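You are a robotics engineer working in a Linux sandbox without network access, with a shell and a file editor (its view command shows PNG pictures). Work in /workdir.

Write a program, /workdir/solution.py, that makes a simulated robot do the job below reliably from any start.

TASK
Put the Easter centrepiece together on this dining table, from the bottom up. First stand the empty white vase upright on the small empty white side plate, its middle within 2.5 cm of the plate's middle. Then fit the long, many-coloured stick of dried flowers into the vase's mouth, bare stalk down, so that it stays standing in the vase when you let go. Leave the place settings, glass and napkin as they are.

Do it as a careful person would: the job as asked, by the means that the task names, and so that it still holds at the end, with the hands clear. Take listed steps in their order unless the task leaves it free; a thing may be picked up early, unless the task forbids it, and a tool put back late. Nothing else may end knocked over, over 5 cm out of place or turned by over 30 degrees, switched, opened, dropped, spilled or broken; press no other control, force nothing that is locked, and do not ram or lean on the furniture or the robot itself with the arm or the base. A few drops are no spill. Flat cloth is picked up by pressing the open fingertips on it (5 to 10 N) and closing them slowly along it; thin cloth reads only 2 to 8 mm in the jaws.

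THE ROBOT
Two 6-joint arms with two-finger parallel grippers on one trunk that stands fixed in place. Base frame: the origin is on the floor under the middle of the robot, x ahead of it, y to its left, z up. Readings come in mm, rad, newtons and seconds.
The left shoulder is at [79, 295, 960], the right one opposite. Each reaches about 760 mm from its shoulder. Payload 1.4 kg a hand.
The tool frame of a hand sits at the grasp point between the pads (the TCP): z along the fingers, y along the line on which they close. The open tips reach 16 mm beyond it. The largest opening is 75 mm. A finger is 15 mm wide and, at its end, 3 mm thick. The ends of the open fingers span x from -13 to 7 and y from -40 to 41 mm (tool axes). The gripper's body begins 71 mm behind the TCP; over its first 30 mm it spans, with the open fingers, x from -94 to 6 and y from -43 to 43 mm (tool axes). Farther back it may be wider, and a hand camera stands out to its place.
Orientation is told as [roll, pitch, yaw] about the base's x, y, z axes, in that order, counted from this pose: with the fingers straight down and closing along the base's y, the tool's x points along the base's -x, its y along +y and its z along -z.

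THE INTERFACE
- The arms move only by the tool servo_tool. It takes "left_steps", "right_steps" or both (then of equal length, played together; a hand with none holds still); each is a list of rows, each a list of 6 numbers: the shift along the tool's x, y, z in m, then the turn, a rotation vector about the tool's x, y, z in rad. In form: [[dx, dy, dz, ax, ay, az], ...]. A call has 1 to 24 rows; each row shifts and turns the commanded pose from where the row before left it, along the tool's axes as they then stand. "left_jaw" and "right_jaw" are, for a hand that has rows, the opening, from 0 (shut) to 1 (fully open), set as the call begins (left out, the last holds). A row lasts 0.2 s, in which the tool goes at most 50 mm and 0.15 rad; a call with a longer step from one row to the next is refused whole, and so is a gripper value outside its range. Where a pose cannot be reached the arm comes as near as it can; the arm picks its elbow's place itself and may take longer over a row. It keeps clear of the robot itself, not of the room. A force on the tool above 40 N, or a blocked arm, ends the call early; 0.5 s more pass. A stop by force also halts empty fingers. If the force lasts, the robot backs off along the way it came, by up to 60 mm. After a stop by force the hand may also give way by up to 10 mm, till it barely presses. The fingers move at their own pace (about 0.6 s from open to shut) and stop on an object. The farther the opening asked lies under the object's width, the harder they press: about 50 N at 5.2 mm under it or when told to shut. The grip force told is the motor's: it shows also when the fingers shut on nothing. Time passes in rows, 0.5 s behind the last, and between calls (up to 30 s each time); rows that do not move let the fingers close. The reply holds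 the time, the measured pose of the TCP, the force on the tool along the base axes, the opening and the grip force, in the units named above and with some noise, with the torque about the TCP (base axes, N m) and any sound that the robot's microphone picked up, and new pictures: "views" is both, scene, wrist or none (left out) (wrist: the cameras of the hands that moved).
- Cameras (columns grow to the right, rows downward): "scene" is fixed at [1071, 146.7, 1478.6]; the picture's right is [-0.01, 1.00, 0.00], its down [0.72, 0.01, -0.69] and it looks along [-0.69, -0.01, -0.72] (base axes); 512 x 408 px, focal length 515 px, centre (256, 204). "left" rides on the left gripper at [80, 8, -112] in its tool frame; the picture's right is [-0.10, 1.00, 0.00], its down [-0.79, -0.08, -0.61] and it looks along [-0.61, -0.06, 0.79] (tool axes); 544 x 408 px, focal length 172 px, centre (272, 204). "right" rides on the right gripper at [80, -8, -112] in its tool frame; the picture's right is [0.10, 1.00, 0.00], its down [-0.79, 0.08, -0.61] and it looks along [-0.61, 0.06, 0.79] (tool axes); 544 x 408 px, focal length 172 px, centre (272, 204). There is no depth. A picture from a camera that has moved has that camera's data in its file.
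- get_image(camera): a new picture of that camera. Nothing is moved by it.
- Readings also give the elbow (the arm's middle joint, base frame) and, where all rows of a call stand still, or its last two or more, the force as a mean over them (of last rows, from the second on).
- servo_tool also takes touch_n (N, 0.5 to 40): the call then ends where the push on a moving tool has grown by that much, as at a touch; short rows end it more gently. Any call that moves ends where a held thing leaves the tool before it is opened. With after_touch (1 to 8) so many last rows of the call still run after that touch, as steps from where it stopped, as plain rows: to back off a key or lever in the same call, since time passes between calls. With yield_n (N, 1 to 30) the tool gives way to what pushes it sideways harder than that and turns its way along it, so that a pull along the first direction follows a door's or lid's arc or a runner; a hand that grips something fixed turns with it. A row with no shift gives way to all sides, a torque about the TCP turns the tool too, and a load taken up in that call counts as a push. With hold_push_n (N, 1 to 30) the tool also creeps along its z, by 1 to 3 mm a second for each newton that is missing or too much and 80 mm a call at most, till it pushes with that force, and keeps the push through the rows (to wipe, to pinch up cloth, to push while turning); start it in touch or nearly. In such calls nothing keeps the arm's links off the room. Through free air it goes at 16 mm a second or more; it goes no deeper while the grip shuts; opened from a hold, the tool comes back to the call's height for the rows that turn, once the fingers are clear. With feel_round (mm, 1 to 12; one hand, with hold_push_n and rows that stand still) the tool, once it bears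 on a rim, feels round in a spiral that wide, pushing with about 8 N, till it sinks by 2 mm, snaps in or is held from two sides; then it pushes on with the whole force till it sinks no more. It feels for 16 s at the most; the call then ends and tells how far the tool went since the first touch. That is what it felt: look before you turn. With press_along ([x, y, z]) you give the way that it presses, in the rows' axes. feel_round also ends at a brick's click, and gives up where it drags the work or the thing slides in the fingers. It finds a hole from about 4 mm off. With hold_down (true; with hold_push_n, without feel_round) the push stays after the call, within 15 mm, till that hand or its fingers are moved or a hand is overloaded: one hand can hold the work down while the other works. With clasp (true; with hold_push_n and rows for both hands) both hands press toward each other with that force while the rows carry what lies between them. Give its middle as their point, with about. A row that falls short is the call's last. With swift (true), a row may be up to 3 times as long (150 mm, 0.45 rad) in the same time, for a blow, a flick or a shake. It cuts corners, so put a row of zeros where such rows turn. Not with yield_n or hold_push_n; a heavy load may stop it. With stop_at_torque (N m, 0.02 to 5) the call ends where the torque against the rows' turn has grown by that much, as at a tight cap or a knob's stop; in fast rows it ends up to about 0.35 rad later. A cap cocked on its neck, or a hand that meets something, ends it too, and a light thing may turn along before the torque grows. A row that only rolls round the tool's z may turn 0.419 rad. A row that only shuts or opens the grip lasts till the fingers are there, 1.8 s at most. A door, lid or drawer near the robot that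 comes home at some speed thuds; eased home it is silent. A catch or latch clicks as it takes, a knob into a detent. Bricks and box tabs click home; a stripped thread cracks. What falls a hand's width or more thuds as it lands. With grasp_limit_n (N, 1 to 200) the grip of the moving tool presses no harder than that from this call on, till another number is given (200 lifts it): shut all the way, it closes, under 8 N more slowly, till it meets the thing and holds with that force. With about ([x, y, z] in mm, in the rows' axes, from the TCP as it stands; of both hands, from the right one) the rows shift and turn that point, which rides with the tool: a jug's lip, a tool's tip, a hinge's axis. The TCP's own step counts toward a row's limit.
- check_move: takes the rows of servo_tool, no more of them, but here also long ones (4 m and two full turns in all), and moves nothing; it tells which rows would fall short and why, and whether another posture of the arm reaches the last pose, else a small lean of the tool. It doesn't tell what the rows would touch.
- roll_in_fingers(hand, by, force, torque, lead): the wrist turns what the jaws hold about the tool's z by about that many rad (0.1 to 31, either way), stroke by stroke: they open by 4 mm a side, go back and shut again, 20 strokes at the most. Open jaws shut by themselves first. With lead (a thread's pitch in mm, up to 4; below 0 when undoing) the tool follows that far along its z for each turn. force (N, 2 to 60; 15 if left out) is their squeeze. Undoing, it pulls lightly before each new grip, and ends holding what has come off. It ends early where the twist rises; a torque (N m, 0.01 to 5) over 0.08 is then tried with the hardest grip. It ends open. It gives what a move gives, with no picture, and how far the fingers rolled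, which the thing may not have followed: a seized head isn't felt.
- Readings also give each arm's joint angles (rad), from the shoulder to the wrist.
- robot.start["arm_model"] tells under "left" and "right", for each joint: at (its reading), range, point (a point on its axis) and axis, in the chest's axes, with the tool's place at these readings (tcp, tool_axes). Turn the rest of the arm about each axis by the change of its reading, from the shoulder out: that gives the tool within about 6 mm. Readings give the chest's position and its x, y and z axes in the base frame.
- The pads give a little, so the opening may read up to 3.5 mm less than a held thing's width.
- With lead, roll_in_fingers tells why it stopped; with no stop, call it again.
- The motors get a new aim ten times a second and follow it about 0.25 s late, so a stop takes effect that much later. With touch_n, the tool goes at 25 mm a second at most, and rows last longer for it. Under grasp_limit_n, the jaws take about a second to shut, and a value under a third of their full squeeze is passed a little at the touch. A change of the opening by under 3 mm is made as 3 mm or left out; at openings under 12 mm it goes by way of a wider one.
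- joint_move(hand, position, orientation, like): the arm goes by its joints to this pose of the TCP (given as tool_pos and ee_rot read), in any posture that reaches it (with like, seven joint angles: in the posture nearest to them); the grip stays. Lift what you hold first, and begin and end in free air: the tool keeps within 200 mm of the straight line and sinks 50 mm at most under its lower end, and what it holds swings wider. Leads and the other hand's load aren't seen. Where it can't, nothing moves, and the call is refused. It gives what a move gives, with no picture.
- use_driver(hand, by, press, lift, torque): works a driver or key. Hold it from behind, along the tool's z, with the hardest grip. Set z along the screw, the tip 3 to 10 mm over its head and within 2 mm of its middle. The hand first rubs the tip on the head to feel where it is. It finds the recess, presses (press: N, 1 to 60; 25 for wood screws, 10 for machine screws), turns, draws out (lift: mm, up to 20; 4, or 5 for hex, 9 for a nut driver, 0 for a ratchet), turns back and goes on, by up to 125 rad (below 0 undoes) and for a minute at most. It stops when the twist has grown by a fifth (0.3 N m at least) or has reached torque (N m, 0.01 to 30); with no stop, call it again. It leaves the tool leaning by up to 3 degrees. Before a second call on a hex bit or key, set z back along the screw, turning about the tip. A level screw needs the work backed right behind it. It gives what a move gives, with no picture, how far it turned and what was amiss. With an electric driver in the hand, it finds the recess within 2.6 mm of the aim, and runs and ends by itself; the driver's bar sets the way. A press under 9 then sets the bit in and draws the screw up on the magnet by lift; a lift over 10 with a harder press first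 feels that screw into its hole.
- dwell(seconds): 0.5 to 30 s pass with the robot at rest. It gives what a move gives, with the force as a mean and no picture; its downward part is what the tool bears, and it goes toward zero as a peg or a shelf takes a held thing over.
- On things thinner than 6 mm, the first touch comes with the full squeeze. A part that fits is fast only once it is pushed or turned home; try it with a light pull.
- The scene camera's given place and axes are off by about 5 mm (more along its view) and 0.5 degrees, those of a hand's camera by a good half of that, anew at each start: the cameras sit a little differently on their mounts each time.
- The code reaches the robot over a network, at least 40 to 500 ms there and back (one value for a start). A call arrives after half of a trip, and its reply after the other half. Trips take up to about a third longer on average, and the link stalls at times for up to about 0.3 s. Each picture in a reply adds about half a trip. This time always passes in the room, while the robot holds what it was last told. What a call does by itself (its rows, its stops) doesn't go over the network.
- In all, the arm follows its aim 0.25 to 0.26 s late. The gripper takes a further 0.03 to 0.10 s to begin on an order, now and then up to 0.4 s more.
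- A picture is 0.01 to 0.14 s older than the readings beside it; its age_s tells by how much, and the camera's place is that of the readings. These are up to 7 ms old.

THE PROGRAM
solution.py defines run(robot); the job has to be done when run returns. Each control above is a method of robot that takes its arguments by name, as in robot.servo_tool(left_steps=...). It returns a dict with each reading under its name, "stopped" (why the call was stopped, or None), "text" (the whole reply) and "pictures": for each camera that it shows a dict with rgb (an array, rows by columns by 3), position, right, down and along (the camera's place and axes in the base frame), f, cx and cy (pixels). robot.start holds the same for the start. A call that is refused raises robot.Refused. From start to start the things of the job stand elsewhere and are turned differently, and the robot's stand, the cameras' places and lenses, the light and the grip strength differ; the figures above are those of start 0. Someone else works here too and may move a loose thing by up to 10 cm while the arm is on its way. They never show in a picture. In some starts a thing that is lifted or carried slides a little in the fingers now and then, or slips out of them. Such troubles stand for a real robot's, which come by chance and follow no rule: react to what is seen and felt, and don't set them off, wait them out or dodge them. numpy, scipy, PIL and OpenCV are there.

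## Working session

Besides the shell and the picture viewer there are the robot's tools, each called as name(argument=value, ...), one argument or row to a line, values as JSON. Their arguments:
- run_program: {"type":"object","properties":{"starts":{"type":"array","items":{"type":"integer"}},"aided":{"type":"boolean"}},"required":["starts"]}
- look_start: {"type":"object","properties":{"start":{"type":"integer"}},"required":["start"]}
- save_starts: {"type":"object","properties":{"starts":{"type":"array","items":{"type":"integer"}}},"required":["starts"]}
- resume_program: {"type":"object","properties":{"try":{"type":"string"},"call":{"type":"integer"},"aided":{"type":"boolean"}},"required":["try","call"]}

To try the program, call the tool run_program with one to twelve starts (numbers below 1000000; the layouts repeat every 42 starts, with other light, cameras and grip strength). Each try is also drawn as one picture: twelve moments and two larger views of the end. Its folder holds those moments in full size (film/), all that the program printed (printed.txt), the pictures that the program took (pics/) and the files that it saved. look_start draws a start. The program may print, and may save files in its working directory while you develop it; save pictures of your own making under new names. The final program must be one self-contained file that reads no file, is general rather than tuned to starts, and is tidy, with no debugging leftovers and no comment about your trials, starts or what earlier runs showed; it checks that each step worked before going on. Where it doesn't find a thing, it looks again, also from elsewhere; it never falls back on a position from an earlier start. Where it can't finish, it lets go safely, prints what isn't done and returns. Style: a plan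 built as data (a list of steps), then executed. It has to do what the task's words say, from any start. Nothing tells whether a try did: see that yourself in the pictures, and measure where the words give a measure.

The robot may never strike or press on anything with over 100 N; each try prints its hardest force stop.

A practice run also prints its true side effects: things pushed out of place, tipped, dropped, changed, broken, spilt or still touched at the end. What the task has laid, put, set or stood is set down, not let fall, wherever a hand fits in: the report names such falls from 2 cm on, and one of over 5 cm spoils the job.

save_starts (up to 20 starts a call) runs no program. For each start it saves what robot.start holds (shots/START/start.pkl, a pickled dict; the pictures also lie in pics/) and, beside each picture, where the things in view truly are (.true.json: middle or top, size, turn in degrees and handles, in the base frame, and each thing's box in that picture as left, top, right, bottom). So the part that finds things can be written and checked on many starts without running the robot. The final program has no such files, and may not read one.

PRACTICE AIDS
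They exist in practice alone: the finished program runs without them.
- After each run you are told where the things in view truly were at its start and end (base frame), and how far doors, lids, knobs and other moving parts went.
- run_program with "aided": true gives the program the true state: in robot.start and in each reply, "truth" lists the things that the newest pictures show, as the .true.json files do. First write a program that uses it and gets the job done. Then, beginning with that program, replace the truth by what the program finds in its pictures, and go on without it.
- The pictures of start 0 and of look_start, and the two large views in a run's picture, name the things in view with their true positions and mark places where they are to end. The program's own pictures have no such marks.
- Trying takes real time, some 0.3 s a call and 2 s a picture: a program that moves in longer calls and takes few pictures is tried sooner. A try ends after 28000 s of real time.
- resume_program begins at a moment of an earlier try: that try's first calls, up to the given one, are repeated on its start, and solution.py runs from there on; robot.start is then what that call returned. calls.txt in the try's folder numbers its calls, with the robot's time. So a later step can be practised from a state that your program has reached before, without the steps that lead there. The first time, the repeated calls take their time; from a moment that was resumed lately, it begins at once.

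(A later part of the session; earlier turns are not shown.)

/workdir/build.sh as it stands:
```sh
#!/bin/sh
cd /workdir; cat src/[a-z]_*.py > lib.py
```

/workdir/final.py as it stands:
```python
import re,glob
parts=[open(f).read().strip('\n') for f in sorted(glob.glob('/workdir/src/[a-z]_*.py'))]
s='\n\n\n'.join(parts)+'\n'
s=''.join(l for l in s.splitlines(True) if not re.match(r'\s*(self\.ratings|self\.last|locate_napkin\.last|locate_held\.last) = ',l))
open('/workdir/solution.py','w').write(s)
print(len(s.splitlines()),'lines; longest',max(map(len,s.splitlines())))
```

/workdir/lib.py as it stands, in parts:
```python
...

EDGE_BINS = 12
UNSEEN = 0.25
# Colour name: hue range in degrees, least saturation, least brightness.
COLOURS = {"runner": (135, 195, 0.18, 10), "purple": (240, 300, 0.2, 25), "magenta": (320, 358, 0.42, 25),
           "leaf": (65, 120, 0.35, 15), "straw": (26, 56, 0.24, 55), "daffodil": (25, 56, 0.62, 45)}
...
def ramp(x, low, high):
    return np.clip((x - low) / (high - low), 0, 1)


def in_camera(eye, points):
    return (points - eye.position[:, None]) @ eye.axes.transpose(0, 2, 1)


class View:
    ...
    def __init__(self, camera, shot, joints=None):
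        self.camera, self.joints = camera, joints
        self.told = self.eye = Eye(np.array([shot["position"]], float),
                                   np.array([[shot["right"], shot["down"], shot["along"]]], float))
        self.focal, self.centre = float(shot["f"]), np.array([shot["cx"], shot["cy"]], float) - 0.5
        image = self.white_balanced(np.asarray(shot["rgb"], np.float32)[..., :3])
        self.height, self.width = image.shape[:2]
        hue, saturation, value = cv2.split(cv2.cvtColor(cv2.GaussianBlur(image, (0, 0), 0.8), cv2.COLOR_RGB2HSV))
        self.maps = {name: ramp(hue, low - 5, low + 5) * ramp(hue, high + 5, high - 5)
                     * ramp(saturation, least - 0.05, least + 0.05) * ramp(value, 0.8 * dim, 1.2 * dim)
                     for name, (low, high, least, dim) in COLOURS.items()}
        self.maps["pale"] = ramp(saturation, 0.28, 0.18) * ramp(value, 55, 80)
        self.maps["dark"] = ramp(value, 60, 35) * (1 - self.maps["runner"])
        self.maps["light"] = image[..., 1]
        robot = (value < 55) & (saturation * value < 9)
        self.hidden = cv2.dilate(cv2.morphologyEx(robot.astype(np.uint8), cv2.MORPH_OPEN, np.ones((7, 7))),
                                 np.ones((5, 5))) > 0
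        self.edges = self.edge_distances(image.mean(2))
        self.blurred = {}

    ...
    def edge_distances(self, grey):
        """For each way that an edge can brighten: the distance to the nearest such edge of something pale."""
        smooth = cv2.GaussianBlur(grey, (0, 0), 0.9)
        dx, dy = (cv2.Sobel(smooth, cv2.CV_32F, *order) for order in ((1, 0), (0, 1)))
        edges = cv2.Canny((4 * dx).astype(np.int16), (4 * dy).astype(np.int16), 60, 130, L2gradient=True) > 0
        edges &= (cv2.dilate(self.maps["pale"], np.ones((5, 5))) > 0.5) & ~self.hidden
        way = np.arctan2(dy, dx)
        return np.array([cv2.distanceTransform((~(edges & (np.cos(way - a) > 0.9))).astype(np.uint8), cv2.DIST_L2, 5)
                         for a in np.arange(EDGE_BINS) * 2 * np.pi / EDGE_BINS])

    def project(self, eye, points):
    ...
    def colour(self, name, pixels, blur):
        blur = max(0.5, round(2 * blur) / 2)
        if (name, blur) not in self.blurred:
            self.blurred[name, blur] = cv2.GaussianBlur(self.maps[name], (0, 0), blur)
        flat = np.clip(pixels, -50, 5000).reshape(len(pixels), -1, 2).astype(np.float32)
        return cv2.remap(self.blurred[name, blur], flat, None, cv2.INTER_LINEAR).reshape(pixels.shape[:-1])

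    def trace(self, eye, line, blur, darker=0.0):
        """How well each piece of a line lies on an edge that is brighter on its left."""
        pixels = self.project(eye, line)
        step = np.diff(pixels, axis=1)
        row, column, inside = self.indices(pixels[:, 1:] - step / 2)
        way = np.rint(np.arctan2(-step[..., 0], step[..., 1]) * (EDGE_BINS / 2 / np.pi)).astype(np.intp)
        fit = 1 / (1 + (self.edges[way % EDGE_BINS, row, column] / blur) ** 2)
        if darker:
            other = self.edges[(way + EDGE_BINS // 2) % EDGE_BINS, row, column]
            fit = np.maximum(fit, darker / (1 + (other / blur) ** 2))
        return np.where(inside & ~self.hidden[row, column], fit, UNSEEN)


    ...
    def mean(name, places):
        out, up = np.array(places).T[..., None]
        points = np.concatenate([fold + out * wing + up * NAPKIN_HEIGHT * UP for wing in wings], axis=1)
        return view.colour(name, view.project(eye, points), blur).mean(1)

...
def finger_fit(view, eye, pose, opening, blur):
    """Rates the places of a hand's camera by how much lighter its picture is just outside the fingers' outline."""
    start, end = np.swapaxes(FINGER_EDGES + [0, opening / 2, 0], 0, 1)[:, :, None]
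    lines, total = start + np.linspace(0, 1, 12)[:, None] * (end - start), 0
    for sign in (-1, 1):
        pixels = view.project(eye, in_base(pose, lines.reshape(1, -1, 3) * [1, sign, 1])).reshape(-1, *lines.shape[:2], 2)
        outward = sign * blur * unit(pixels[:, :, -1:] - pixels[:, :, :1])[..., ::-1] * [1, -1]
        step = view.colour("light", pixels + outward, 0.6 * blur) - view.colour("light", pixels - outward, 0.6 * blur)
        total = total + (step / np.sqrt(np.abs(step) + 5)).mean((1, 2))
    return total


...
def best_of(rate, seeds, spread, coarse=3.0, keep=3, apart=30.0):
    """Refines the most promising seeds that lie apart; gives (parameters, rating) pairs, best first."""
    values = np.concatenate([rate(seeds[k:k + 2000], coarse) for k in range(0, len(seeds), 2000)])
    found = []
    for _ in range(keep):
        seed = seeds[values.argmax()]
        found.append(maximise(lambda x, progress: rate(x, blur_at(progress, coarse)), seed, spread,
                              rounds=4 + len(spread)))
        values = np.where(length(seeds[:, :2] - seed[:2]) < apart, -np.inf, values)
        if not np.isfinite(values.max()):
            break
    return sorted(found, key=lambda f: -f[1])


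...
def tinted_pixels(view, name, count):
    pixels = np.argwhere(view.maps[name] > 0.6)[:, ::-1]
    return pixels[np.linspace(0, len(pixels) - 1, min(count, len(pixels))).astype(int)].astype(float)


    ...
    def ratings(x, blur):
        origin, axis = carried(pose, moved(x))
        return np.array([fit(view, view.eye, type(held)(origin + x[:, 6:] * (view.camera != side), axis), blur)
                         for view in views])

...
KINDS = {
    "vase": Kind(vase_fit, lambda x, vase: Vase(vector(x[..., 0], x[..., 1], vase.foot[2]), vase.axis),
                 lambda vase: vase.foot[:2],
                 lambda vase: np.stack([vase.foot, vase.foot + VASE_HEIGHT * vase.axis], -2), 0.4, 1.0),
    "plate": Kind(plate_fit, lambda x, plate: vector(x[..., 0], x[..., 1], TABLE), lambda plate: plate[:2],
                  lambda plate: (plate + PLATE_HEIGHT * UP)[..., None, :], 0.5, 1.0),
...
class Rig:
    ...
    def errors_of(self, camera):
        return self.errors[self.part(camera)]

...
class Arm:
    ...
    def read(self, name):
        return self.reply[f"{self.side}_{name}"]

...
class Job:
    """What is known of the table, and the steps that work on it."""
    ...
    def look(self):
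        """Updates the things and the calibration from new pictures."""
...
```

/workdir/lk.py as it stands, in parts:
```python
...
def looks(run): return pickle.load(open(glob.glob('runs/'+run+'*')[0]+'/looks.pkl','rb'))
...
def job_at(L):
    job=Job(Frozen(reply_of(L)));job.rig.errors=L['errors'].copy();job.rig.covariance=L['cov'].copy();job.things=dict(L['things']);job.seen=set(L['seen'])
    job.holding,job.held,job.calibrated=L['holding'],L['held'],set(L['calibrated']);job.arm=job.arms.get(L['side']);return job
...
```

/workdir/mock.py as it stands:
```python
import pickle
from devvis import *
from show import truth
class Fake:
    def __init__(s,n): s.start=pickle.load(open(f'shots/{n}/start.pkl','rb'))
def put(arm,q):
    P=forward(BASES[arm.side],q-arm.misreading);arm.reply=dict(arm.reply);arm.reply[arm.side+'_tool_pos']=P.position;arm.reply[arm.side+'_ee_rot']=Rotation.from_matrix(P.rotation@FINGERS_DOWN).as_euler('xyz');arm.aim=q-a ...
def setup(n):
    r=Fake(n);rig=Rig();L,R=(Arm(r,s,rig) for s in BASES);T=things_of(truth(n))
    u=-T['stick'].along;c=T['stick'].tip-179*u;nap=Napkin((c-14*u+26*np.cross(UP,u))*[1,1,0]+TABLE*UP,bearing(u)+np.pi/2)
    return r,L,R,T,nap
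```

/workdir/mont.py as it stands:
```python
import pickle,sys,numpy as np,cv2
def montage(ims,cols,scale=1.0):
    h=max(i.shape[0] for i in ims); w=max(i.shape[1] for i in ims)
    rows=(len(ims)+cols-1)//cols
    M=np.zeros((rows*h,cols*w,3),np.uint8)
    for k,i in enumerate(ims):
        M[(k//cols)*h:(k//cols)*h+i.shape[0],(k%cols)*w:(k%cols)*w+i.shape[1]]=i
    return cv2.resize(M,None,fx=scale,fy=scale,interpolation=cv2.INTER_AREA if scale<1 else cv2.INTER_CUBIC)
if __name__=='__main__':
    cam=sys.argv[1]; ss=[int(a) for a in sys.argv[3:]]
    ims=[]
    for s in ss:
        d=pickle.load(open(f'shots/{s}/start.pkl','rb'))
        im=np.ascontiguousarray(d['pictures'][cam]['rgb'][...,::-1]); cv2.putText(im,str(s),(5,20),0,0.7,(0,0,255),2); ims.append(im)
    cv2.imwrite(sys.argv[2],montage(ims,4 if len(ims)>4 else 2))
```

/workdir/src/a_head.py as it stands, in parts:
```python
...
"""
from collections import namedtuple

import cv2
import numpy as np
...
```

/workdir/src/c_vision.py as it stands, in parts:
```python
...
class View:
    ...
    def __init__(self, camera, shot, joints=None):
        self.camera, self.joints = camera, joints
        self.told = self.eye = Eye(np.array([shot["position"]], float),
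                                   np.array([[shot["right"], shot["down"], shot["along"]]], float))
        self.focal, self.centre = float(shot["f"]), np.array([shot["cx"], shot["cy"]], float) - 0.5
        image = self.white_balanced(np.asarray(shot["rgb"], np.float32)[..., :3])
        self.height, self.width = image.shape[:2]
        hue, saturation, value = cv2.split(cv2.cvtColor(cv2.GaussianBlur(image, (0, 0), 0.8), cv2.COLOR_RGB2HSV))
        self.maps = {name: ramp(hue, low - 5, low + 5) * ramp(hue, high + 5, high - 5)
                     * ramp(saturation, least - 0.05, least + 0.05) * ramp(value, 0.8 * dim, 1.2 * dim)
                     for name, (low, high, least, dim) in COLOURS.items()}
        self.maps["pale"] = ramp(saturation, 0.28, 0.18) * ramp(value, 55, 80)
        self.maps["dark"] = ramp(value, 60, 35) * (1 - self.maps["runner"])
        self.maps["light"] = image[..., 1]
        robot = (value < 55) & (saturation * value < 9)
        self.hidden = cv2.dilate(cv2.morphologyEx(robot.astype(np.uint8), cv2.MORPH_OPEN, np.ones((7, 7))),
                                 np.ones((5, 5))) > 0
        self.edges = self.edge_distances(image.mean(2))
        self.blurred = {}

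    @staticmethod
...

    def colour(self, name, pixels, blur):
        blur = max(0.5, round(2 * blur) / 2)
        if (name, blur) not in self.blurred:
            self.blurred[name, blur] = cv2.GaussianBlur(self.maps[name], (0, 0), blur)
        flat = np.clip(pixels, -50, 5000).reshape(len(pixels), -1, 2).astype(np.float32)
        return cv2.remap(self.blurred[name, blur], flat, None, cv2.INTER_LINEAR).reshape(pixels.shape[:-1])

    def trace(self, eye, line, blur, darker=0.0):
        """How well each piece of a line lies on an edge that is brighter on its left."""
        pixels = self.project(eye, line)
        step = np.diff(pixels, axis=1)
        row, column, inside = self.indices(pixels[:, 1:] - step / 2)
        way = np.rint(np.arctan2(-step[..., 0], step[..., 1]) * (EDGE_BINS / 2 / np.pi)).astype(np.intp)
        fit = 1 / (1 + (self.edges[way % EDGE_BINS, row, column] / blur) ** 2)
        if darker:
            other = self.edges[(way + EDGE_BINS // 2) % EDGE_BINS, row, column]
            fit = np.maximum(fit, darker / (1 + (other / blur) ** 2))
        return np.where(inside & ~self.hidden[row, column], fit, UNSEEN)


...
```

```bash
cd /workdir && python3 - <<'E'
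p='/workdir/src/c_vision.py';s=open(p).read()
old=s[s.index("        self.maps = {name: ramp(hue"):s.index("        robot = (value < 55)")]
new='''        maps = {name: ramp(hue, low - 5, low + 5) * ramp(hue, high + 5, high - 5)
                * ramp(saturation, least - 0.05, least + 0.05) * ramp(value, 0.8 * dim, 1.2 * dim)
                for name, (low, high, least, dim) in COLOURS.items()}
        maps.update(pale=ramp(saturation, 0.28, 0.18) * ramp(value, 55, 80), light=image[..., 1] / 255,
                    dark=ramp(value, 60, 35) * (1 - maps["runner"]))
        self.maps = {name: as_bytes(share) for name, share in maps.items()}
'''
s=s.replace(old,new)
s=s.replace('''def in_camera(eye''','''def as_bytes(share):
    return np.rint(255 * np.clip(share, 0, 1)).astype(np.uint8)


def in_camera(eye''')
s=s.replace('''np.ones((5, 5))) > 0.5) & ~self.hidden''','''np.ones((5, 5))) > 127) & ~self.hidden''')
s=s.replace('''        return np.array([cv2.distanceTransform((~(edges & (np.cos(way - a) > 0.9))).astype(np.uint8), cv2.DIST_L2, 5)
                         for a in np.arange(EDGE_BINS) * 2 * np.pi / EDGE_BINS])
''','''        gaps = (as_bytes(~(edges & (np.cos(way - a) > 0.9))) for a in np.arange(EDGE_BINS) * 2 * np.pi / EDGE_BINS)
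        return np.array([as_bytes(cv2.distanceTransform(gap, cv2.DIST_L2, 5) / EDGE_REACH) for gap in gaps])
''')
s=s.replace("EDGE_BINS = 12\n","EDGE_BINS, EDGE_REACH = 12, 51  # ways that an edge can face; pixels from which it is felt\n")
s=s.replace("cv2.INTER_LINEAR).reshape(pixels.shape[:-1])","cv2.INTER_LINEAR).reshape(pixels.shape[:-1]) / 255")
s=s.replace('''        fit = 1 / (1 + (self.edges[way % EDGE_BINS, row, column] / blur) ** 2)
        if darker:
            other = self.edges[(way + EDGE_BINS // 2) % EDGE_BINS, row, column]
            fit = np.maximum(fit, darker / (1 + (other / blur) ** 2))
''','''        nearness = 1 / (1 + (np.linspace(0, EDGE_REACH, 256) / blur) ** 2)
        fit = nearness[self.edges[way % EDGE_BINS, row, column]]
        if darker:
            fit = np.maximum(fit, darker * nearness[self.edges[(way + EDGE_BINS // 2) % EDGE_BINS, row, column]])
''')
s=s.replace("total + (step / np.sqrt(np.abs(step) + 5)).mean((1, 2))","total + 16 * (step / np.sqrt(np.abs(step) + 0.02)).mean((1, 2))")
s=s.replace("view.maps[name] > 0.6)","view.maps[name] > 150)")
s=s.replace("seeds[k:k + 2000], coarse) for k in range(0, len(seeds), 2000)","seeds[k:k + 1000], coarse) for k in range(0, len(seeds), 1000)")
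open(p,'w').write(s)
E
grep -n "maps\b" src/*.py | cut -c1-160; cp lib.py /tmp/lib_old.py; sh build.sh; python3 t48.py
cat > t49.py <<'E'
from lk import *
import time
for run in sys.argv[1:]:
  for L in looks(run)[::3]:
    job=job_at(L);t0=time.process_time();job.look();o=[]
    for n in job.seen:
        d=np.abs(KINDS[n].marks(job.things[n])-KINDS[n].marks(L['things2'][n])).max();o.append(f'{n} {d:.1f} {max(job.ratings[n])}')
    print(L['n'],f'{time.process_time()-t0:.1f}s',*o,np.abs(job.rig.errors-L['errors2']).reshape(3,15)[1:,:6].max().round(3), np.round(Job(job.robot).rig.errors_of('left')[9:]*[100,100,100,1,1,1],2) if L['n']==1 else '', np.round(L['errors'][24:30]*[100,100,100,1,1,1],2) if L['n']==1 else '')
E
python3 t49.py 043_start101
```

```text
src/c_vision.py:30:    """A picture as colour maps and directed edges, with the camera that took it."""
src/c_vision.py:40:        maps = {name: ramp(hue, low - 5, low + 5) * ramp(hue, high + 5, high - 5)
src/c_vision.py:43:        maps.update(pale=ramp(saturation, 0.28, 0.18) * ramp(value, 55, 80), light=image[..., 1] / 255,
src/c_vision.py:44:                    dark=ramp(value, 60, 35) * (1 - maps["runner"]))
src/c_vision.py:45:        self.maps = {name: as_bytes(share) for name, share in maps.items()}
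src/c_vision.py:66:        edges &= (cv2.dilate(self.maps["pale"], np.ones((5, 5))) > 127) & ~self.hidden
src/c_vision.py:89:            self.blurred[name, blur] = cv2.GaussianBlur(self.maps[name], (0, 0), blur)
src/c_vision.py:228:    pixels = np.argwhere(view.maps[name] > 150)[:, ::-1]
bare (10, 10)
imports (78, 77)
looks (112, 112)
job (153, 153)
look (182, 182) 1.2 napkin (186, 185) post (192, 239) [36, 59, 59] ['plate', 'stick', 'vase']
look (234, 239) 2.4 napkin (237, 239) [36, 60, 64] ['plate', 'stick', 'vase']
look (286, 286) 2.1 napkin (286, 286) [26, 54, 50] ['plate', 'stick', 'vase']
look (318, 318) 2.0 [26, 54, 49] ['plate', 'stick', 'vase']
look (320, 320) 1.1 [21, 49, 49] ['plate', 'stick']
look (320, 320) 1.1 [21, 49, 49] ['plate', 'stick']
look (320, 320) 2.2 [26, 54, 50] ['plate', 'stick', 'vase']
look (321, 320) 2.1 [26, 54, 54] ['plate', 'stick', 'vase']
look (321, 321) 2.1 [26, 54, 50] ['plate', 'stick', 'vase']
drags (321, 321)
1 1.3s vase 0.7 0.65 plate 0.6 0.79 stick 0.6 0.71 0.002 [-0.52 -0.2  -0.04  0.55 -2.63 -0.12] [-0.35 -0.03  0.08  0.84 -2.76 -0.26]
8 2.1s vase 0.2 0.58 plate 0.2 0.89 stick 0.6 0.73 0.009  
35 2.1s vase 0.1 0.61 plate 0.3 0.68 stick 0.8 0.61 0.011  
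41 2.1s vase 0.2 0.63 plate 0.2 0.68 stick 0.7 0.37 0.016  
60 2.4s vase 0.2 0.64 plate 0.2 0.66 stick 0.4 0.52 0.014  
70 2.3s vase 0.4 0.66 plate 0.1 0.69 stick 0.6 0.59 0.017  
76 2.1s vase 0.1 0.67 plate 0.1 0.69 stick 0.4 0.58 0.01  
96 2.1s vase 0.1 0.67 plate 0.2 0.68 stick 0.4 0.6 0.01  
115 2.7s vase 0.4 0.7 plate 0.2 0.72 stick 0.6 0.63 0.011  
132 1.5s vase 0.3 0.69 plate 0.1 0.7 0.013  
145 2.1s vase 0.0 0.66 plate 0.1 0.7 stick 0.1 0.56 0.014  
```

```bash
cd /workdir && python3 - <<'E'
p='/workdir/src/c_vision.py';s=open(p).read()
s=s.replace("        self.blurred = {}\n","")
old=s[s.index("    def colour(self"):s.index("    def trace(self")]
new='''    @lru_cache(maxsize=180)
    def blurred(self, name, blur):
        return cv2.GaussianBlur(self.maps[name], (0, 0), blur)

    def colour(self, name, pixels, blur):
        shares = self.blurred(name, max(0.5, round(2 * blur) / 2))
        flat = np.clip(pixels, -50, 5000).reshape(len(pixels), -1, 2).astype(np.float32)
        return cv2.remap(shares, flat, None, cv2.INTER_LINEAR).reshape(pixels.shape[:-1]) / 255

'''
s=s.replace(old,new);open(p,'w').write(s)
p='/workdir/src/a_head.py';s=open(p).read()
s=s.replace("from collections import namedtuple\n","from collections import namedtuple\nfrom functools import lru_cache\n");open(p,'w').write(s)
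E
sh build.sh; sed -i 's/\[len(v.blurred) for v in job.views\],//' t48.py; python3 t48.py; python3 final.py
```

```text
bare (10, 10)
imports (78, 77)
looks (112, 112)
job (153, 153)
look (183, 183) 1.4 napkin (186, 186) post (192, 240) ['plate', 'stick', 'vase']
look (222, 240) 2.7 napkin (222, 240) ['plate', 'stick', 'vase']
look (240, 240) 2.4 napkin (240, 240) ['plate', 'stick', 'vase']
look (255, 255) 2.4 ['plate', 'stick', 'vase']
look (270, 270) 1.4 ['plate', 'stick']
look (271, 270) 1.4 ['plate', 'stick']
look (271, 270) 2.7 ['plate', 'stick', 'vase']
look (271, 270) 2.5 ['plate', 'stick', 'vase']
look (272, 271) 2.5 ['plate', 'stick', 'vase']
drags (272, 272)
1566 lines; longest 126
```

run_program(
  starts=[109,111,113,116,117,118,119,120],
)

```text
start 109: the program ran to its end; ended at 262 s after 108 calls; force stops 0; side effects: none; picture: runs/046_start109/film.png
truly, at the start (base frame, mm): vase middle [635.0, 163.0, 820.0], turned -38.0 degrees; side plate middle [488.0, -64.0, 768.0], turned 135.0 degrees; dried flower palm middle [429.0, 12.0, 775.0], turned -135.0 degrees; vase top [635.0, 163.0, 766.0], turned -38.0 degrees; tall glass middle [352.0, 76.0, 828.0], turned 135.0 degrees; folded daffodil napkin middle [374.0, 45.0, 837.0], turned -133.0 degrees; soup spoon middle [206.0, 223.0, 766.0], turned -42.0 degrees; boiled egg half middle [395.0, 309.0, 777.0], turned 39.0 degrees; soup plate middle [382.0, 322.0, 784.0], turned 126.0 degrees; glass charger plate middle [382.0, 325.0, 770.0], turned -154.0 degrees; sausage slice middle [386.0, 353.0, 773.0], turned 135.0 degrees; fork middle [682.0, -262.0, 766.0], turned 137.0 degrees; fork middle [490.0, 498.0, 766.0], turned -48.0 degrees
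truly, at the end (base frame, mm): vase middle [489.0, -67.0, 824.0], turned -54.0 degrees; side plate middle [488.0, -64.0, 768.0], turned 135.0 degrees; dried flower palm middle [529.0, -31.0, 926.0], turned 40.0 degrees; vase top [489.0, -67.0, 770.0], turned -54.0 degrees; boiled egg half middle [395.0, 309.0, 777.0], turned 39.0 degrees; soup plate middle [382.0, 322.0, 784.0], turned 126.0 degrees; glass charger plate middle [382.0, 325.0, 770.0], turned -154.0 degrees; sausage slice middle [386.0, 353.0, 773.0], turned 135.0 degrees; tall glass middle [352.0, 76.0, 828.0], turned 135.0 degrees; folded daffodil napkin middle [374.0, 45.0, 837.0], turned -133.0 degrees; soup spoon middle [206.0, 223.0, 766.0], turned -42.0 degrees; fork middle [490.0, 498.0, 766.0], turned -48.0 degrees; fork middle [682.0, -262.0, 766.0], turned 137.0 degrees; tall glass middle [789.0, 504.0, 828.0], turned 135.0 degrees

start 111: the program ran to its end; ended at 323 s after 138 calls; force stops 0; side effects: none; picture: runs/046_start111/film.png
truly, at the start (base frame, mm): vase middle [631.0, 179.0, 820.0], turned 146.0 degrees; side plate middle [488.0, -64.0, 768.0], turned 135.0 degrees; dried flower palm middle [429.0, 12.0, 775.0], turned -135.0 degrees; folded daffodil napkin middle [374.0, 45.0, 837.0], turned -133.0 degrees; tall glass middle [352.0, 76.0, 828.0], turned 135.0 degrees; boiled egg half middle [395.0, 309.0, 777.0], turned 39.0 degrees; soup plate middle [382.0, 322.0, 784.0], turned 126.0 degrees; soup spoon middle [206.0, 223.0, 766.0], turned -42.0 degrees; glass charger plate middle [382.0, 325.0, 770.0], turned -154.0 degrees; sausage slice middle [386.0, 353.0, 773.0], turned 135.0 degrees; fork middle [490.0, 498.0, 766.0], turned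 -48.0 degrees
truly, at the end (base frame, mm): vase middle [488.0, -67.0, 824.0], turned 112.0 degrees; side plate middle [488.0, -64.0, 768.0], turned 135.0 degrees; dried flower palm middle [522.0, -26.0, 928.0], turned 45.0 degrees; vase top [488.0, -67.0, 770.0], turned 112.0 degrees; boiled egg half middle [395.0, 309.0, 777.0], turned 39.0 degrees; soup plate middle [382.0, 322.0, 784.0], turned 126.0 degrees; glass charger plate middle [382.0, 325.0, 770.0], turned -154.0 degrees; sausage slice middle [386.0, 353.0, 773.0], turned 135.0 degrees; tall glass middle [352.0, 76.0, 828.0], turned 135.0 degrees; folded daffodil napkin middle [374.0, 45.0, 837.0], turned -133.0 degrees; soup spoon middle [206.0, 223.0, 766.0], turned -42.0 degrees; fork middle [490.0, 498.0, 766.0], turned -48.0 degrees; fork middle [682.0, -262.0, 766.0], turned 137.0 degrees
Setback: stopped in row 11 (left hand): the held thing left the tool; the commanded pose is now the measured one
Setback: the vase is no longer where it was

start 113: the program ran to its end; ended at 259 s after 108 calls; force stops 0; side effects: none; picture: runs/046_start113/film.png
truly, at the start (base frame, mm): vase middle [622.0, 233.0, 820.0], turned 45.0 degrees; side plate middle [453.0, -28.0, 768.0], turned 135.0 degrees; dried flower palm middle [394.0, 47.0, 775.0], turned -135.0 degrees; tall glass middle [317.0, 111.0, 828.0], turned 135.0 degrees; folded daffodil napkin middle [338.0, 80.0, 837.0], turned -133.0 degrees; soup spoon middle [171.0, 258.0, 766.0], turned -42.0 degrees; boiled egg half middle [360.0, 344.0, 777.0], turned 39.0 degrees; soup plate middle [346.0, 357.0, 784.0], turned 126.0 degrees; glass charger plate middle [346.0, 361.0, 770.0], turned -154.0 degrees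; sausage slice middle [351.0, 388.0, 773.0], turned 135.0 degrees; fork middle [647.0, -226.0, 766.0], turned 137.0 degrees
truly, at the end (base frame, mm): vase middle [455.0, -30.0, 824.0], turned 21.0 degrees; side plate middle [453.0, -28.0, 768.0], turned 135.0 degrees; dried flower palm middle [432.0, -77.0, 927.0], turned -116.0 degrees; vase top [455.0, -30.0, 770.0], turned 21.0 degrees; boiled egg half middle [360.0, 344.0, 777.0], turned 39.0 degrees; soup plate middle [346.0, 357.0, 784.0], turned 126.0 degrees; glass charger plate middle [346.0, 361.0, 770.0], turned -154.0 degrees; sausage slice middle [351.0, 388.0, 773.0], turned 135.0 degrees; tall glass middle [317.0, 111.0, 828.0], turned 135.0 degrees; folded daffodil napkin middle [338.0, 80.0, 837.0], turned -133.0 degrees; fork middle [455.0, 534.0, 766.0], turned -48.0 degrees; soup spoon middle [171.0, 258.0, 766.0], turned -42.0 degrees; fork middle [647.0, -226.0, 766.0], turned 137.0 degrees; tall glass middle [753.0, 540.0, 828.0], turned 135.0 degrees; folded daffodil napkin middle [782.0, 520.0, 837.0], turned -140.0 degrees

start 116: the program ran to its end; ended at 448 s after 176 calls; force stops 0; side effects: none; picture: runs/046_start116/film.png
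truly, at the start (base frame, mm): vase middle [684.0, 273.0, 820.0], turned 144.0 degrees; side plate middle [488.0, 7.0, 768.0], turned 135.0 degrees; dried flower palm middle [429.0, 82.0, 775.0], turned -135.0 degrees; vase top [684.0, 273.0, 766.0], turned 144.0 degrees; tall glass middle [352.0, 146.0, 828.0], turned 135.0 degrees; soup spoon middle [206.0, 294.0, 766.0], turned -42.0 degrees; folded daffodil napkin middle [374.0, 115.0, 837.0], turned -133.0 degrees; boiled egg half middle [395.0, 380.0, 777.0], turned 39.0 degrees; soup plate middle [382.0, 393.0, 784.0], turned 126.0 degrees; glass charger plate middle [382.0, 396.0, 770.0], turned -154.0 degrees; sausage slice middle [386.0, 424.0, 773.0], turned 135.0 degrees; fork middle [490.0, 569.0, 766.0], turned -48.0 degrees
truly, at the end (base frame, mm): vase middle [488.0, 3.0, 824.0], turned 121.0 degrees; side plate middle [488.0, 7.0, 768.0], turned 135.0 degrees; dried flower palm middle [493.0, 56.0, 928.0], turned 88.0 degrees; boiled egg half middle [395.0, 380.0, 777.0], turned 39.0 degrees; soup plate middle [382.0, 393.0, 784.0], turned 126.0 degrees; glass charger plate middle [382.0, 396.0, 770.0], turned -154.0 degrees; sausage slice middle [386.0, 424.0, 773.0], turned 135.0 degrees; tall glass middle [352.0, 146.0, 828.0], turned 135.0 degrees; soup spoon middle [206.0, 294.0, 766.0], turned -42.0 degrees; folded daffodil napkin middle [374.0, 115.0, 837.0], turned -133.0 degrees; fork middle [490.0, 569.0, 766.0], turned -48.0 degrees; fork middle [682.0, -191.0, 766.0], turned 137.0 degrees
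Setback: stopped in row 2 (left hand): the held thing left the tool; the commanded pose is now the measured one

start 117: the program ran to its end; ended at 253 s after 105 calls; force stops 0; side effects: none; picture: runs/046_start117/film.png
truly, at the start (base frame, mm): vase middle [654.0, 186.0, 820.0], turned -123.0 degrees; side plate middle [488.0, -64.0, 768.0], turned 135.0 degrees; dried flower palm middle [429.0, 12.0, 775.0], turned -135.0 degrees; tall glass middle [352.0, 76.0, 828.0], turned 135.0 degrees; boiled egg half middle [395.0, 309.0, 777.0], turned 39.0 degrees; soup plate middle [382.0, 322.0, 784.0], turned 126.0 degrees; soup spoon middle [206.0, 223.0, 766.0], turned -42.0 degrees; glass charger plate middle [382.0, 325.0, 770.0], turned -154.0 degrees; sausage slice middle [386.0, 353.0, 773.0], turned 135.0 degrees; folded daffodil napkin middle [374.0, 45.0, 837.0], turned -133.0 degrees; fork middle [490.0, 498.0, 766.0], turned -48.0 degrees
truly, at the end (base frame, mm): vase middle [490.0, -67.0, 824.0], turned -146.0 degrees; side plate middle [488.0, -64.0, 768.0], turned 135.0 degrees; dried flower palm middle [530.0, -32.0, 926.0], turned 39.0 degrees; vase top [490.0, -67.0, 770.0], turned -146.0 degrees; boiled egg half middle [395.0, 309.0, 777.0], turned 39.0 degrees; soup plate middle [382.0, 322.0, 784.0], turned 126.0 degrees; glass charger plate middle [382.0, 325.0, 770.0], turned -154.0 degrees; sausage slice middle [386.0, 353.0, 773.0], turned 135.0 degrees; tall glass middle [352.0, 76.0, 828.0], turned 135.0 degrees; folded daffodil napkin middle [374.0, 45.0, 837.0], turned -133.0 degrees; fork middle [490.0, 498.0, 766.0], turned -48.0 degrees; soup spoon middle [206.0, 223.0, 766.0], turned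 -42.0 degrees; fork middle [682.0, -262.0, 766.0], turned 137.0 degrees; tall glass middle [789.0, 504.0, 828.0], turned 135.0 degrees; folded daffodil napkin middle [817.0, 485.0, 837.0], turned -140.0 degrees

start 118: the program ran to its end; ended at 243 s after 105 calls; force stops 0; side effects: none; picture: runs/046_start118/film.png
truly, at the start (base frame, mm): vase middle [609.0, 216.0, 820.0], turned 157.0 degrees; side plate middle [453.0, -28.0, 768.0], turned 135.0 degrees; dried flower palm middle [394.0, 47.0, 775.0], turned -135.0 degrees; tall glass middle [317.0, 111.0, 828.0], turned 135.0 degrees; folded daffodil napkin middle [338.0, 80.0, 837.0], turned -133.0 degrees; soup spoon middle [171.0, 258.0, 766.0], turned -42.0 degrees; boiled egg half middle [360.0, 344.0, 777.0], turned 39.0 degrees; soup plate middle [346.0, 357.0, 784.0], turned 126.0 degrees; glass charger plate middle [346.0, 361.0, 770.0], turned -154.0 degrees; sausage slice middle [351.0, 388.0, 773.0], turned 135.0 degrees; fork middle [647.0, -226.0, 766.0], turned 137.0 degrees
truly, at the end (base frame, mm): vase middle [453.0, -29.0, 824.0], turned 124.0 degrees; side plate middle [453.0, -28.0, 768.0], turned 135.0 degrees; dried flower palm middle [494.0, 7.0, 926.0], turned 39.0 degrees; vase top [453.0, -29.0, 770.0], turned 124.0 degrees; boiled egg half middle [360.0, 344.0, 777.0], turned 39.0 degrees; soup plate middle [346.0, 357.0, 784.0], turned 126.0 degrees; glass charger plate middle [346.0, 361.0, 770.0], turned -154.0 degrees; sausage slice middle [351.0, 388.0, 773.0], turned 135.0 degrees; tall glass middle [317.0, 111.0, 828.0], turned 135.0 degrees; folded daffodil napkin middle [338.0, 80.0, 837.0], turned -133.0 degrees; soup spoon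 middle [171.0, 258.0, 766.0], turned -42.0 degrees; fork middle [455.0, 534.0, 766.0], turned -48.0 degrees; fork middle [647.0, -226.0, 766.0], turned 137.0 degrees; tall glass middle [753.0, 540.0, 828.0], turned 135.0 degrees

start 119: the program ran to its end; ended at 329 s after 131 calls; force stops 0; side effects: easter palm broken; picture: runs/046_start119/film.png
truly, at the start (base frame, mm): vase middle [635.0, 243.0, 820.0], turned -50.0 degrees; side plate middle [453.0, -28.0, 768.0], turned 135.0 degrees; dried flower palm middle [394.0, 47.0, 775.0], turned -135.0 degrees; vase top [635.0, 243.0, 766.0], turned -50.0 degrees; boiled egg half middle [360.0, 344.0, 777.0], turned 39.0 degrees; soup plate middle [346.0, 357.0, 784.0], turned 126.0 degrees; tall glass middle [317.0, 111.0, 828.0], turned 135.0 degrees; folded daffodil napkin middle [338.0, 80.0, 837.0], turned -133.0 degrees; glass charger plate middle [346.0, 361.0, 770.0], turned -154.0 degrees; sausage slice middle [351.0, 388.0, 773.0], turned 135.0 degrees; soup spoon middle [171.0, 258.0, 766.0], turned -42.0 degrees; fork middle [455.0, 534.0, 766.0], turned -48.0 degrees; fork middle [647.0, -226.0, 766.0], turned 137.0 degrees
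truly, at the end (base frame, mm): vase middle [455.0, -32.0, 824.0], turned -80.0 degrees; side plate middle [453.0, -28.0, 768.0], turned 135.0 degrees; dried flower palm middle [503.0, -5.0, 926.0], turned 27.0 degrees; vase top [455.0, -32.0, 770.0], turned -80.0 degrees; soup plate middle [346.0, 357.0, 784.0], turned 126.0 degrees; glass charger plate middle [346.0, 361.0, 770.0], turned -154.0 degrees; tall glass middle [317.0, 111.0, 828.0], turned 135.0 degrees; folded daffodil napkin middle [338.0, 80.0, 837.0], turned -133.0 degrees; fork middle [647.0, -226.0, 766.0], turned 137.0 degrees; fork middle [455.0, 534.0, 766.0], turned -48.0 degrees; soup spoon middle [171.0, 258.0, 766.0], turned -42.0 degrees; tall glass middle [753.0, 540.0, 828.0], turned 135.0 degrees; folded daffodil napkin middle [782.0, 520.0, 837.0], turned -140.0 degrees; sausage slice middle [759.0, -22.0, 773.0], turned 135.0 degrees; soup plate middle [758.0, -49.0, 784.0], turned -70.0 degrees; glass charger plate middle [757.0, -50.0, 770.0], turned 118.0 degrees

start 120: the program ran to its end; ended at 208 s after 88 calls; force stops 0; side effects: none; picture: runs/046_start120/film.png
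truly, at the start (base frame, mm): vase middle [723.0, 175.0, 820.0], turned -137.0 degrees; side plate middle [559.0, -64.0, 768.0], turned 135.0 degrees; dried flower palm middle [500.0, 12.0, 775.0], turned -135.0 degrees; soup spoon middle [277.0, 223.0, 766.0], turned -42.0 degrees; tall glass middle [423.0, 76.0, 828.0], turned 135.0 degrees; folded daffodil napkin middle [444.0, 45.0, 837.0], turned -133.0 degrees; soup plate middle [452.0, 322.0, 784.0], turned 126.0 degrees; boiled egg half middle [466.0, 309.0, 777.0], turned 39.0 degrees; glass charger plate middle [453.0, 325.0, 770.0], turned -154.0 degrees; sausage slice middle [457.0, 353.0, 773.0], turned 135.0 degrees
truly, at the end (base frame, mm): vase middle [560.0, -64.0, 824.0], turned -149.0 degrees; side plate middle [559.0, -64.0, 768.0], turned 135.0 degrees; dried flower palm middle [569.0, -11.0, 926.0], turned 79.0 degrees; vase top [560.0, -64.0, 770.0], turned -149.0 degrees; boiled egg half middle [466.0, 309.0, 777.0], turned 39.0 degrees; soup plate middle [452.0, 322.0, 784.0], turned 126.0 degrees; glass charger plate middle [453.0, 325.0, 770.0], turned -154.0 degrees; sausage slice middle [457.0, 353.0, 773.0], turned 135.0 degrees; tall glass middle [423.0, 76.0, 828.0], turned 135.0 degrees; soup spoon middle [277.0, 223.0, 766.0], turned -42.0 degrees; folded daffodil napkin middle [444.0, 45.0, 837.0], turned -133.0 degrees; fork middle [561.0, 498.0, 766.0], turned -48.0 degrees; fork middle [753.0, -262.0, 766.0], turned 137.0 degrees
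```

View /workdir/runs/046_start119/film.png

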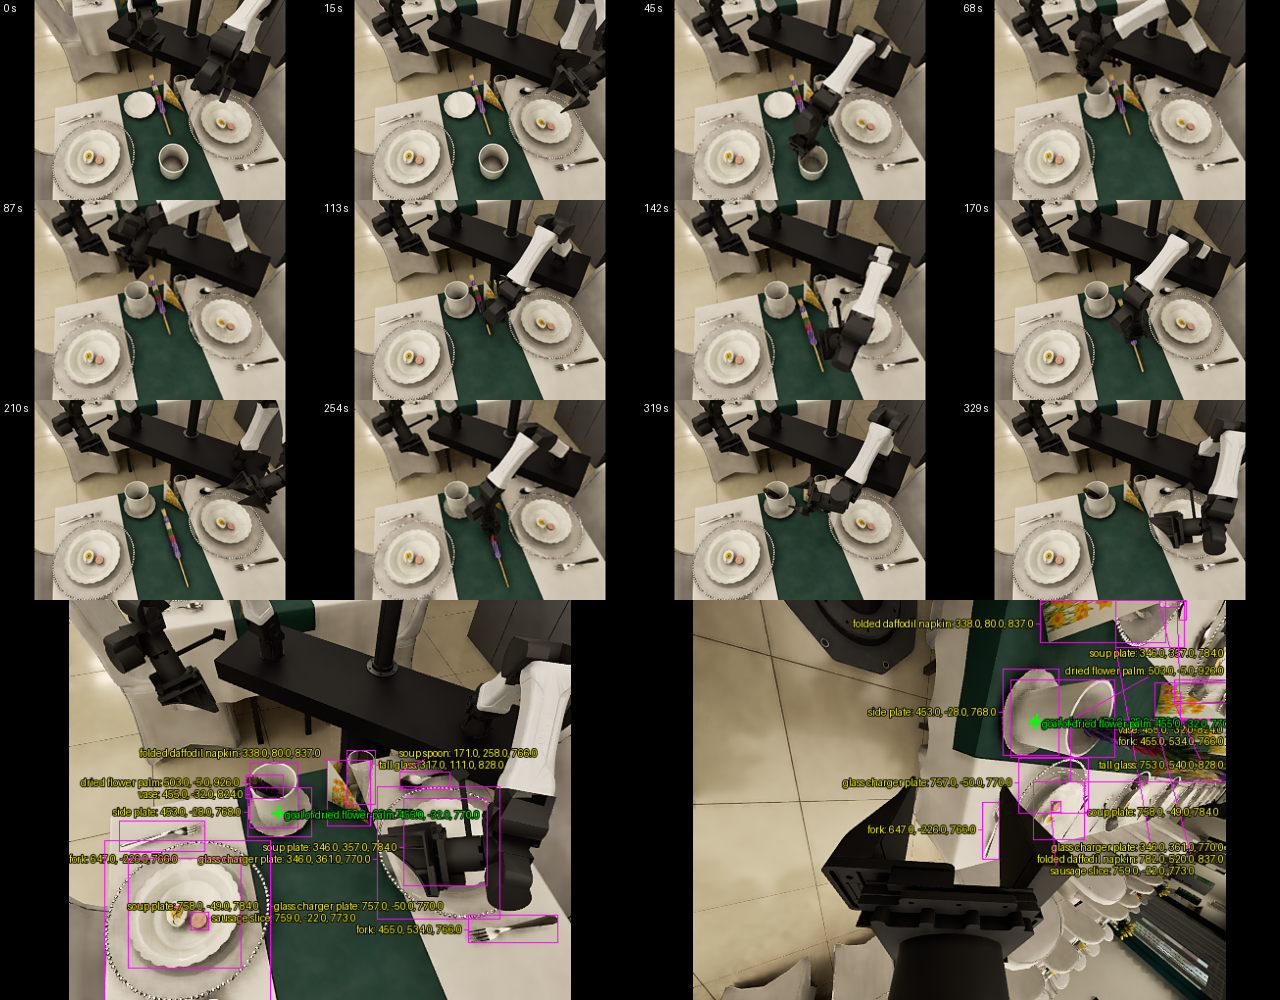

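```bash
cd /workdir && ls runs/046_start119/pics | tr '\n' ' ' | cut -c1-1500; echo; cat runs/046_start119/calls.txt | awk '{printf "%s:%s ",$1,$2}'; echo; cat gl.py; cat runs/046_start119/pics/$(ls runs/046_start119/pics | grep json | head -1)
```

```text
000_left.json 000_left.png 000_right.json 000_right.png 000_scene.json 000_scene.png 001_left.json 001_left.png 001_right.json 001_right.png 001_scene.json 001_scene.png 006_left.json 006_left.png 006_right.json 006_right.png 006_scene.json 006_scene.png 009_left.json 009_left.png 009_right.json 009_right.png 009_scene.json 009_scene.png 012_left.json 012_left.png 012_right.json 012_right.png 012_scene.json 012_scene.png 022_left.json 022_left.png 022_right.json 022_right.png 022_scene.json 022_scene.png 027_left.json 027_left.png 027_right.json 027_right.png 027_scene.json 027_scene.png 031_left.json 031_left.png 031_right.json 031_right.png 031_scene.json 031_scene.png 045_left.json 045_left.png 045_right.json 045_right.png 045_scene.json 045_scene.png 048_left.json 048_left.png 048_right.json 048_right.png 048_scene.json 048_scene.png 051_left.json 051_left.png 051_right.json 051_right.png 051_scene.json 051_scene.png 053_left.json 053_left.png 053_right.json 053_right.png 053_scene.json 053_scene.png 073_left.json 073_left.png 073_right.json 073_right.png 073_scene.json 073_scene.png 076_left.json 076_left.png 076_right.json 076_right.png 076_scene.json 076_scene.png 079_left.json 079_left.png 079_right.json 079_right.png 079_scene.json 079_scene.png 081_left.json 081_left.png 081_right.json 081_right.png 081_scene.json 081_scene.png 099_left.json 099_left.png 099_right.json 099_right.png 099_scene.json 099_scene.png 101_left.json 101_left.png 101_right.json 101_right.png

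1:1.1 2:8.7 3:14.0 4:15.1 5:25.1 6:26.1 7:31.5 8:32.5 9:36.7 10:38.5 11:39.7 12:42.1 13:43.2 14:44.8 15:47.6 16:48.7 17:56.7 18:58.6 19:59.7 20:60.7 21:68.0 22:69.0 23:70.1 24:74.2 25:75.3 26:76.4 27:78.3 28:79.7 29:81.6 30:82.7 31:83.8 32:85.4 33:87.0 34:88.1 35:96.8 36:98.2 37:105.6 38:106.7 39:111.9 40:113.0 41:117.5 42:119.5 43:121.0 44:122.0 45:125.5 46:126.5 47:127.6 48:128.6 49:134.1 50:135.1 51:137.0 52:138.0 53:139.1 54:140.8 55:142.4 56:143.5 57:152.6 58:153.8 59:163.3 60:164.3 61:169.2 62:170.2 63:175.1 64:177.1 65:178.6 66:182.2 67:184.0 68:185.0 69:186.6 70:187.6 71:190.5 72:191.5 73:193.3 74:194.4 75:195.4 76:197.1 77:198.7 78:199.8 79:208.8 80:210.2 81:219.4 82:220.4 83:225.9 84:226.9 85:231.7 86:233.7 87:235.4 88:239.0 89:240.1 90:242.1 91:243.1 92:244.1 93:246.5 94:247.5 95:249.4 96:250.4 97:251.4 98:253.7 99:254.7 100:256.5 101:257.6 102:258.6 103:261.0 104:262.1 105:263.9 106:264.9 107:266.0 108:268.4 109:269.5 110:270.5 111:271.7 112:272.9 113:274.1 114:275.4 115:276.4 116:285.0 117:289.6 118:290.6 119:296.2 120:297.3 121:301.3 122:305.0 123:306.2 124:311.9 125:314.0 126:315.0 127:316.1 128:318.1 129:319.1 130:327.6 131:328.8 
import pickle,sys
for run in sys.argv[1:]:
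    o=[];on=None
    for n,k,r in pickle.load(open(f'runs/{run}/log.pkl','rb')):
        for s in('left','right'):
            if s+'_steps' in k and k.get('grasp_limit_n',200)<50: on=s;o.append(f"\n  #{n} lim{k['grasp_limit_n']} {s[0]}:")
            if on==s and k.get(s+'_jaw',0)>0.55: on=None
        if on: o.append(f"{r[on+'_width']}/{r[on+'_finger_force']}"+('!' if r['stopped'] else ''))
    print(run,*o)
{"position": [264.6, 264.9, 1089.4], "right": [0.0976, 0.9952, 0.008], "down": [0.7822, -0.0817, 0.6176], "along": [0.6153, -0.054, -0.7864], "f": 172.0, "cx": 272.0, "cy": 204.0, "age_s": 0.026}
```

```bash
cd /workdir && cp solution.py v3.py && cat > solution.py <<'E'
def run(robot):
    s=robot.start
    print({k:s[k] for k in ('clock','left_width','left_finger_force','left_contact_force','left_tool_pos')})
E
cat cyc.py dent.py
```

```text
"""grip test: close, lift, hold, lower, open; logs width/force and the stick's place against the hand"""
import sys;sys.path.insert(0,"/workdir")
import numpy as np
from devlib import *
S=[[0.]*6]
def cycles(robot,mode,n,lim=2.5,heights=(7,14,21,28,35,42)):
    h=H(robot,'left');h.report=lambda tag='':None
    p0=h.p.copy();R0=h.R.copy();out=open('cyc.txt','w')
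    def call(**k):
        r=robot.servo_tool(**k);h.last=r
        if r['stopped']: h.sync();o.append('<stop>')
        return r
    def st(r):
        t=[x for x in r.get('truth',[]) if 'palm' in x['name']][0]
        return np.array(t['centre'])-r['left_tool_pos'],t['yaw'],t['tilt']
    def f(r,ref):
        d,y,t=st(r);return f"{r['left_width']}/{r['left_finger_force']}"+('' if np.abs(d-ref[0]).max()<3.5 and abs(y-ref[1])<2 and t<4 else f"{np.round(d-ref[0]).astype(int).tolist()}t{t}".replace(' ',''))+('!' if r['stopped'] else '')
    for k in range(n):
        o=[]
        call(left_steps=S*4,left_jaw=44/75)
        for _ in range(4):
            e=p0-h.meas()[0]
            if abs(e[2])<1.5 and np.abs(e).max()<3: break
            h.go(h.p+e,R0)
        low=h.p.copy()
        r=call(left_steps=S*2,views='wrist');im=np.asarray(r['pictures']['left']['rgb'],float)[60:150,200:340]
        o.append('PX %.1f z%.0f'%(np.clip((im[...,2]-im[...,1]-4)/16,0,1).sum(1).mean(),h.meas()[0][2]))
        call(left_steps=S*6,left_jaw=0.0,grasp_limit_n=lim);r=call(left_steps=S)
        o.append(f"({r['left_width']}/{r['left_finger_force']})");w,g=r['left_width'],r['left_finger_force']
        if mode=='hold': r=call(left_steps=S,left_jaw=(w+1.2)/75)
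        if mode=='again':
            call(left_steps=S*3,left_jaw=42/75);call(left_steps=S*4,left_jaw=(w+1.3-(4.3-g)/1.4)/75,grasp_limit_n=200);r=call(left_steps=S*2)
        ref=st(r);o+=[f(r,ref),'|']
        for z in heights:
            r=h.go(p0+[0,0,z+3],R0,step=50);o.append(f(r,ref))
            if r['stopped']: h.sync()
        r=h.go(low+[0,0,-3],R0,step=10);o+=['|',f(r,ref)]
        if r['stopped']: h.sync();h.go(low+[0,0,-3],R0,step=10)
        print(k,*o,file=out);out.flush()
    call(left_steps=S*4,left_jaw=44/75)
import sys;sys.path.insert(0,"/workdir")
import numpy as np,cv2
S=[[0.]*6]
class T:
    def __init__(s,robot): s.r=robot;s.out=open('dent.txt','w');s.o=[]
    def ask(s,w,n=4,lim=None,more=1):
        k={} if lim is None else dict(grasp_limit_n=lim)
        r=s.r.servo_tool(left_steps=S*n,left_jaw=w/75,**k);t=f"{w:.1f}{'' if lim is None else '@%g'%lim}>{r['left_width']}/{r['left_finger_force']}"+(f"<{r['stopped']}>" if r['stopped'] else '')
        for _ in range(more): r=s.r.servo_tool(left_steps=S);t+=f",{r['left_width']}/{r['left_finger_force']}"
        s.o.append(t);return r['left_width'],r['left_finger_force']
    def pic(s):
        r=s.r.servo_tool(left_steps=S*3,views='wrist');im=np.asarray(r['pictures']['left']['rgb'],float)[60:150,200:340]
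        m=np.clip((im[...,2]-im[...,1]-4)/16,0,1)
        print(*s.o,'  PX %.1f'%m.sum(1).mean(),file=s.out);s.out.flush();s.o=[]
```

resume_program(
  try="046_start119",
  call=89,
)

```text
start 119: the program ran to its end; ended at 240 s after 0 calls; force stops 0; side effects: easter palm broken; easter palm is still touched; picture: runs/047_start119/film.png
truly, at the start (base frame, mm): vase middle [635.0, 243.0, 820.0], turned -50.0 degrees; side plate middle [453.0, -28.0, 768.0], turned 135.0 degrees; dried flower palm middle [394.0, 47.0, 775.0], turned -135.0 degrees; vase top [635.0, 243.0, 766.0], turned -50.0 degrees; boiled egg half middle [360.0, 344.0, 777.0], turned 39.0 degrees; soup plate middle [346.0, 357.0, 784.0], turned 126.0 degrees; tall glass middle [317.0, 111.0, 828.0], turned 135.0 degrees; folded daffodil napkin middle [338.0, 80.0, 837.0], turned -133.0 degrees; glass charger plate middle [346.0, 361.0, 770.0], turned -154.0 degrees; sausage slice middle [351.0, 388.0, 773.0], turned 135.0 degrees; soup spoon middle [171.0, 258.0, 766.0], turned -42.0 degrees; fork middle [455.0, 534.0, 766.0], turned -48.0 degrees; fork middle [647.0, -226.0, 766.0], turned 137.0 degrees
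truly, at the end (base frame, mm): vase middle [455.0, -32.0, 824.0], turned -80.0 degrees; side plate middle [453.0, -28.0, 768.0], turned 135.0 degrees; dried flower palm middle [546.0, 206.0, 776.0], turned -135.0 degrees; vase top [455.0, -32.0, 770.0], turned -80.0 degrees; folded daffodil napkin middle [338.0, 80.0, 837.0], turned -133.0 degrees; tall glass middle [317.0, 111.0, 828.0], turned 135.0 degrees; boiled egg half middle [360.0, 344.0, 777.0], turned 39.0 degrees; soup plate middle [346.0, 357.0, 784.0], turned 126.0 degrees; glass charger plate middle [346.0, 361.0, 770.0], turned -154.0 degrees; sausage slice middle [351.0, 388.0, 773.0], turned 135.0 degrees; sausage slice middle [759.0, -22.0, 773.0], turned 135.0 degrees; fork middle [647.0, -226.0, 766.0], turned 137.0 degrees; glass charger plate middle [757.0, -50.0, 770.0], turned 118.0 degrees; soup plate middle [758.0, -49.0, 784.0], turned -70.0 degrees; fork middle [455.0, 534.0, 766.0], turned -48.0 degrees; soup spoon middle [171.0, 258.0, 766.0], turned -42.0 degrees
{'clock': 240.1, 'left_width': 23.6, 'left_finger_force': 2.3, 'left_contact_force': [0.9, -0.5, 0.0], 'left_tool_pos': [524.8, 181.5, 783.0]}
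```

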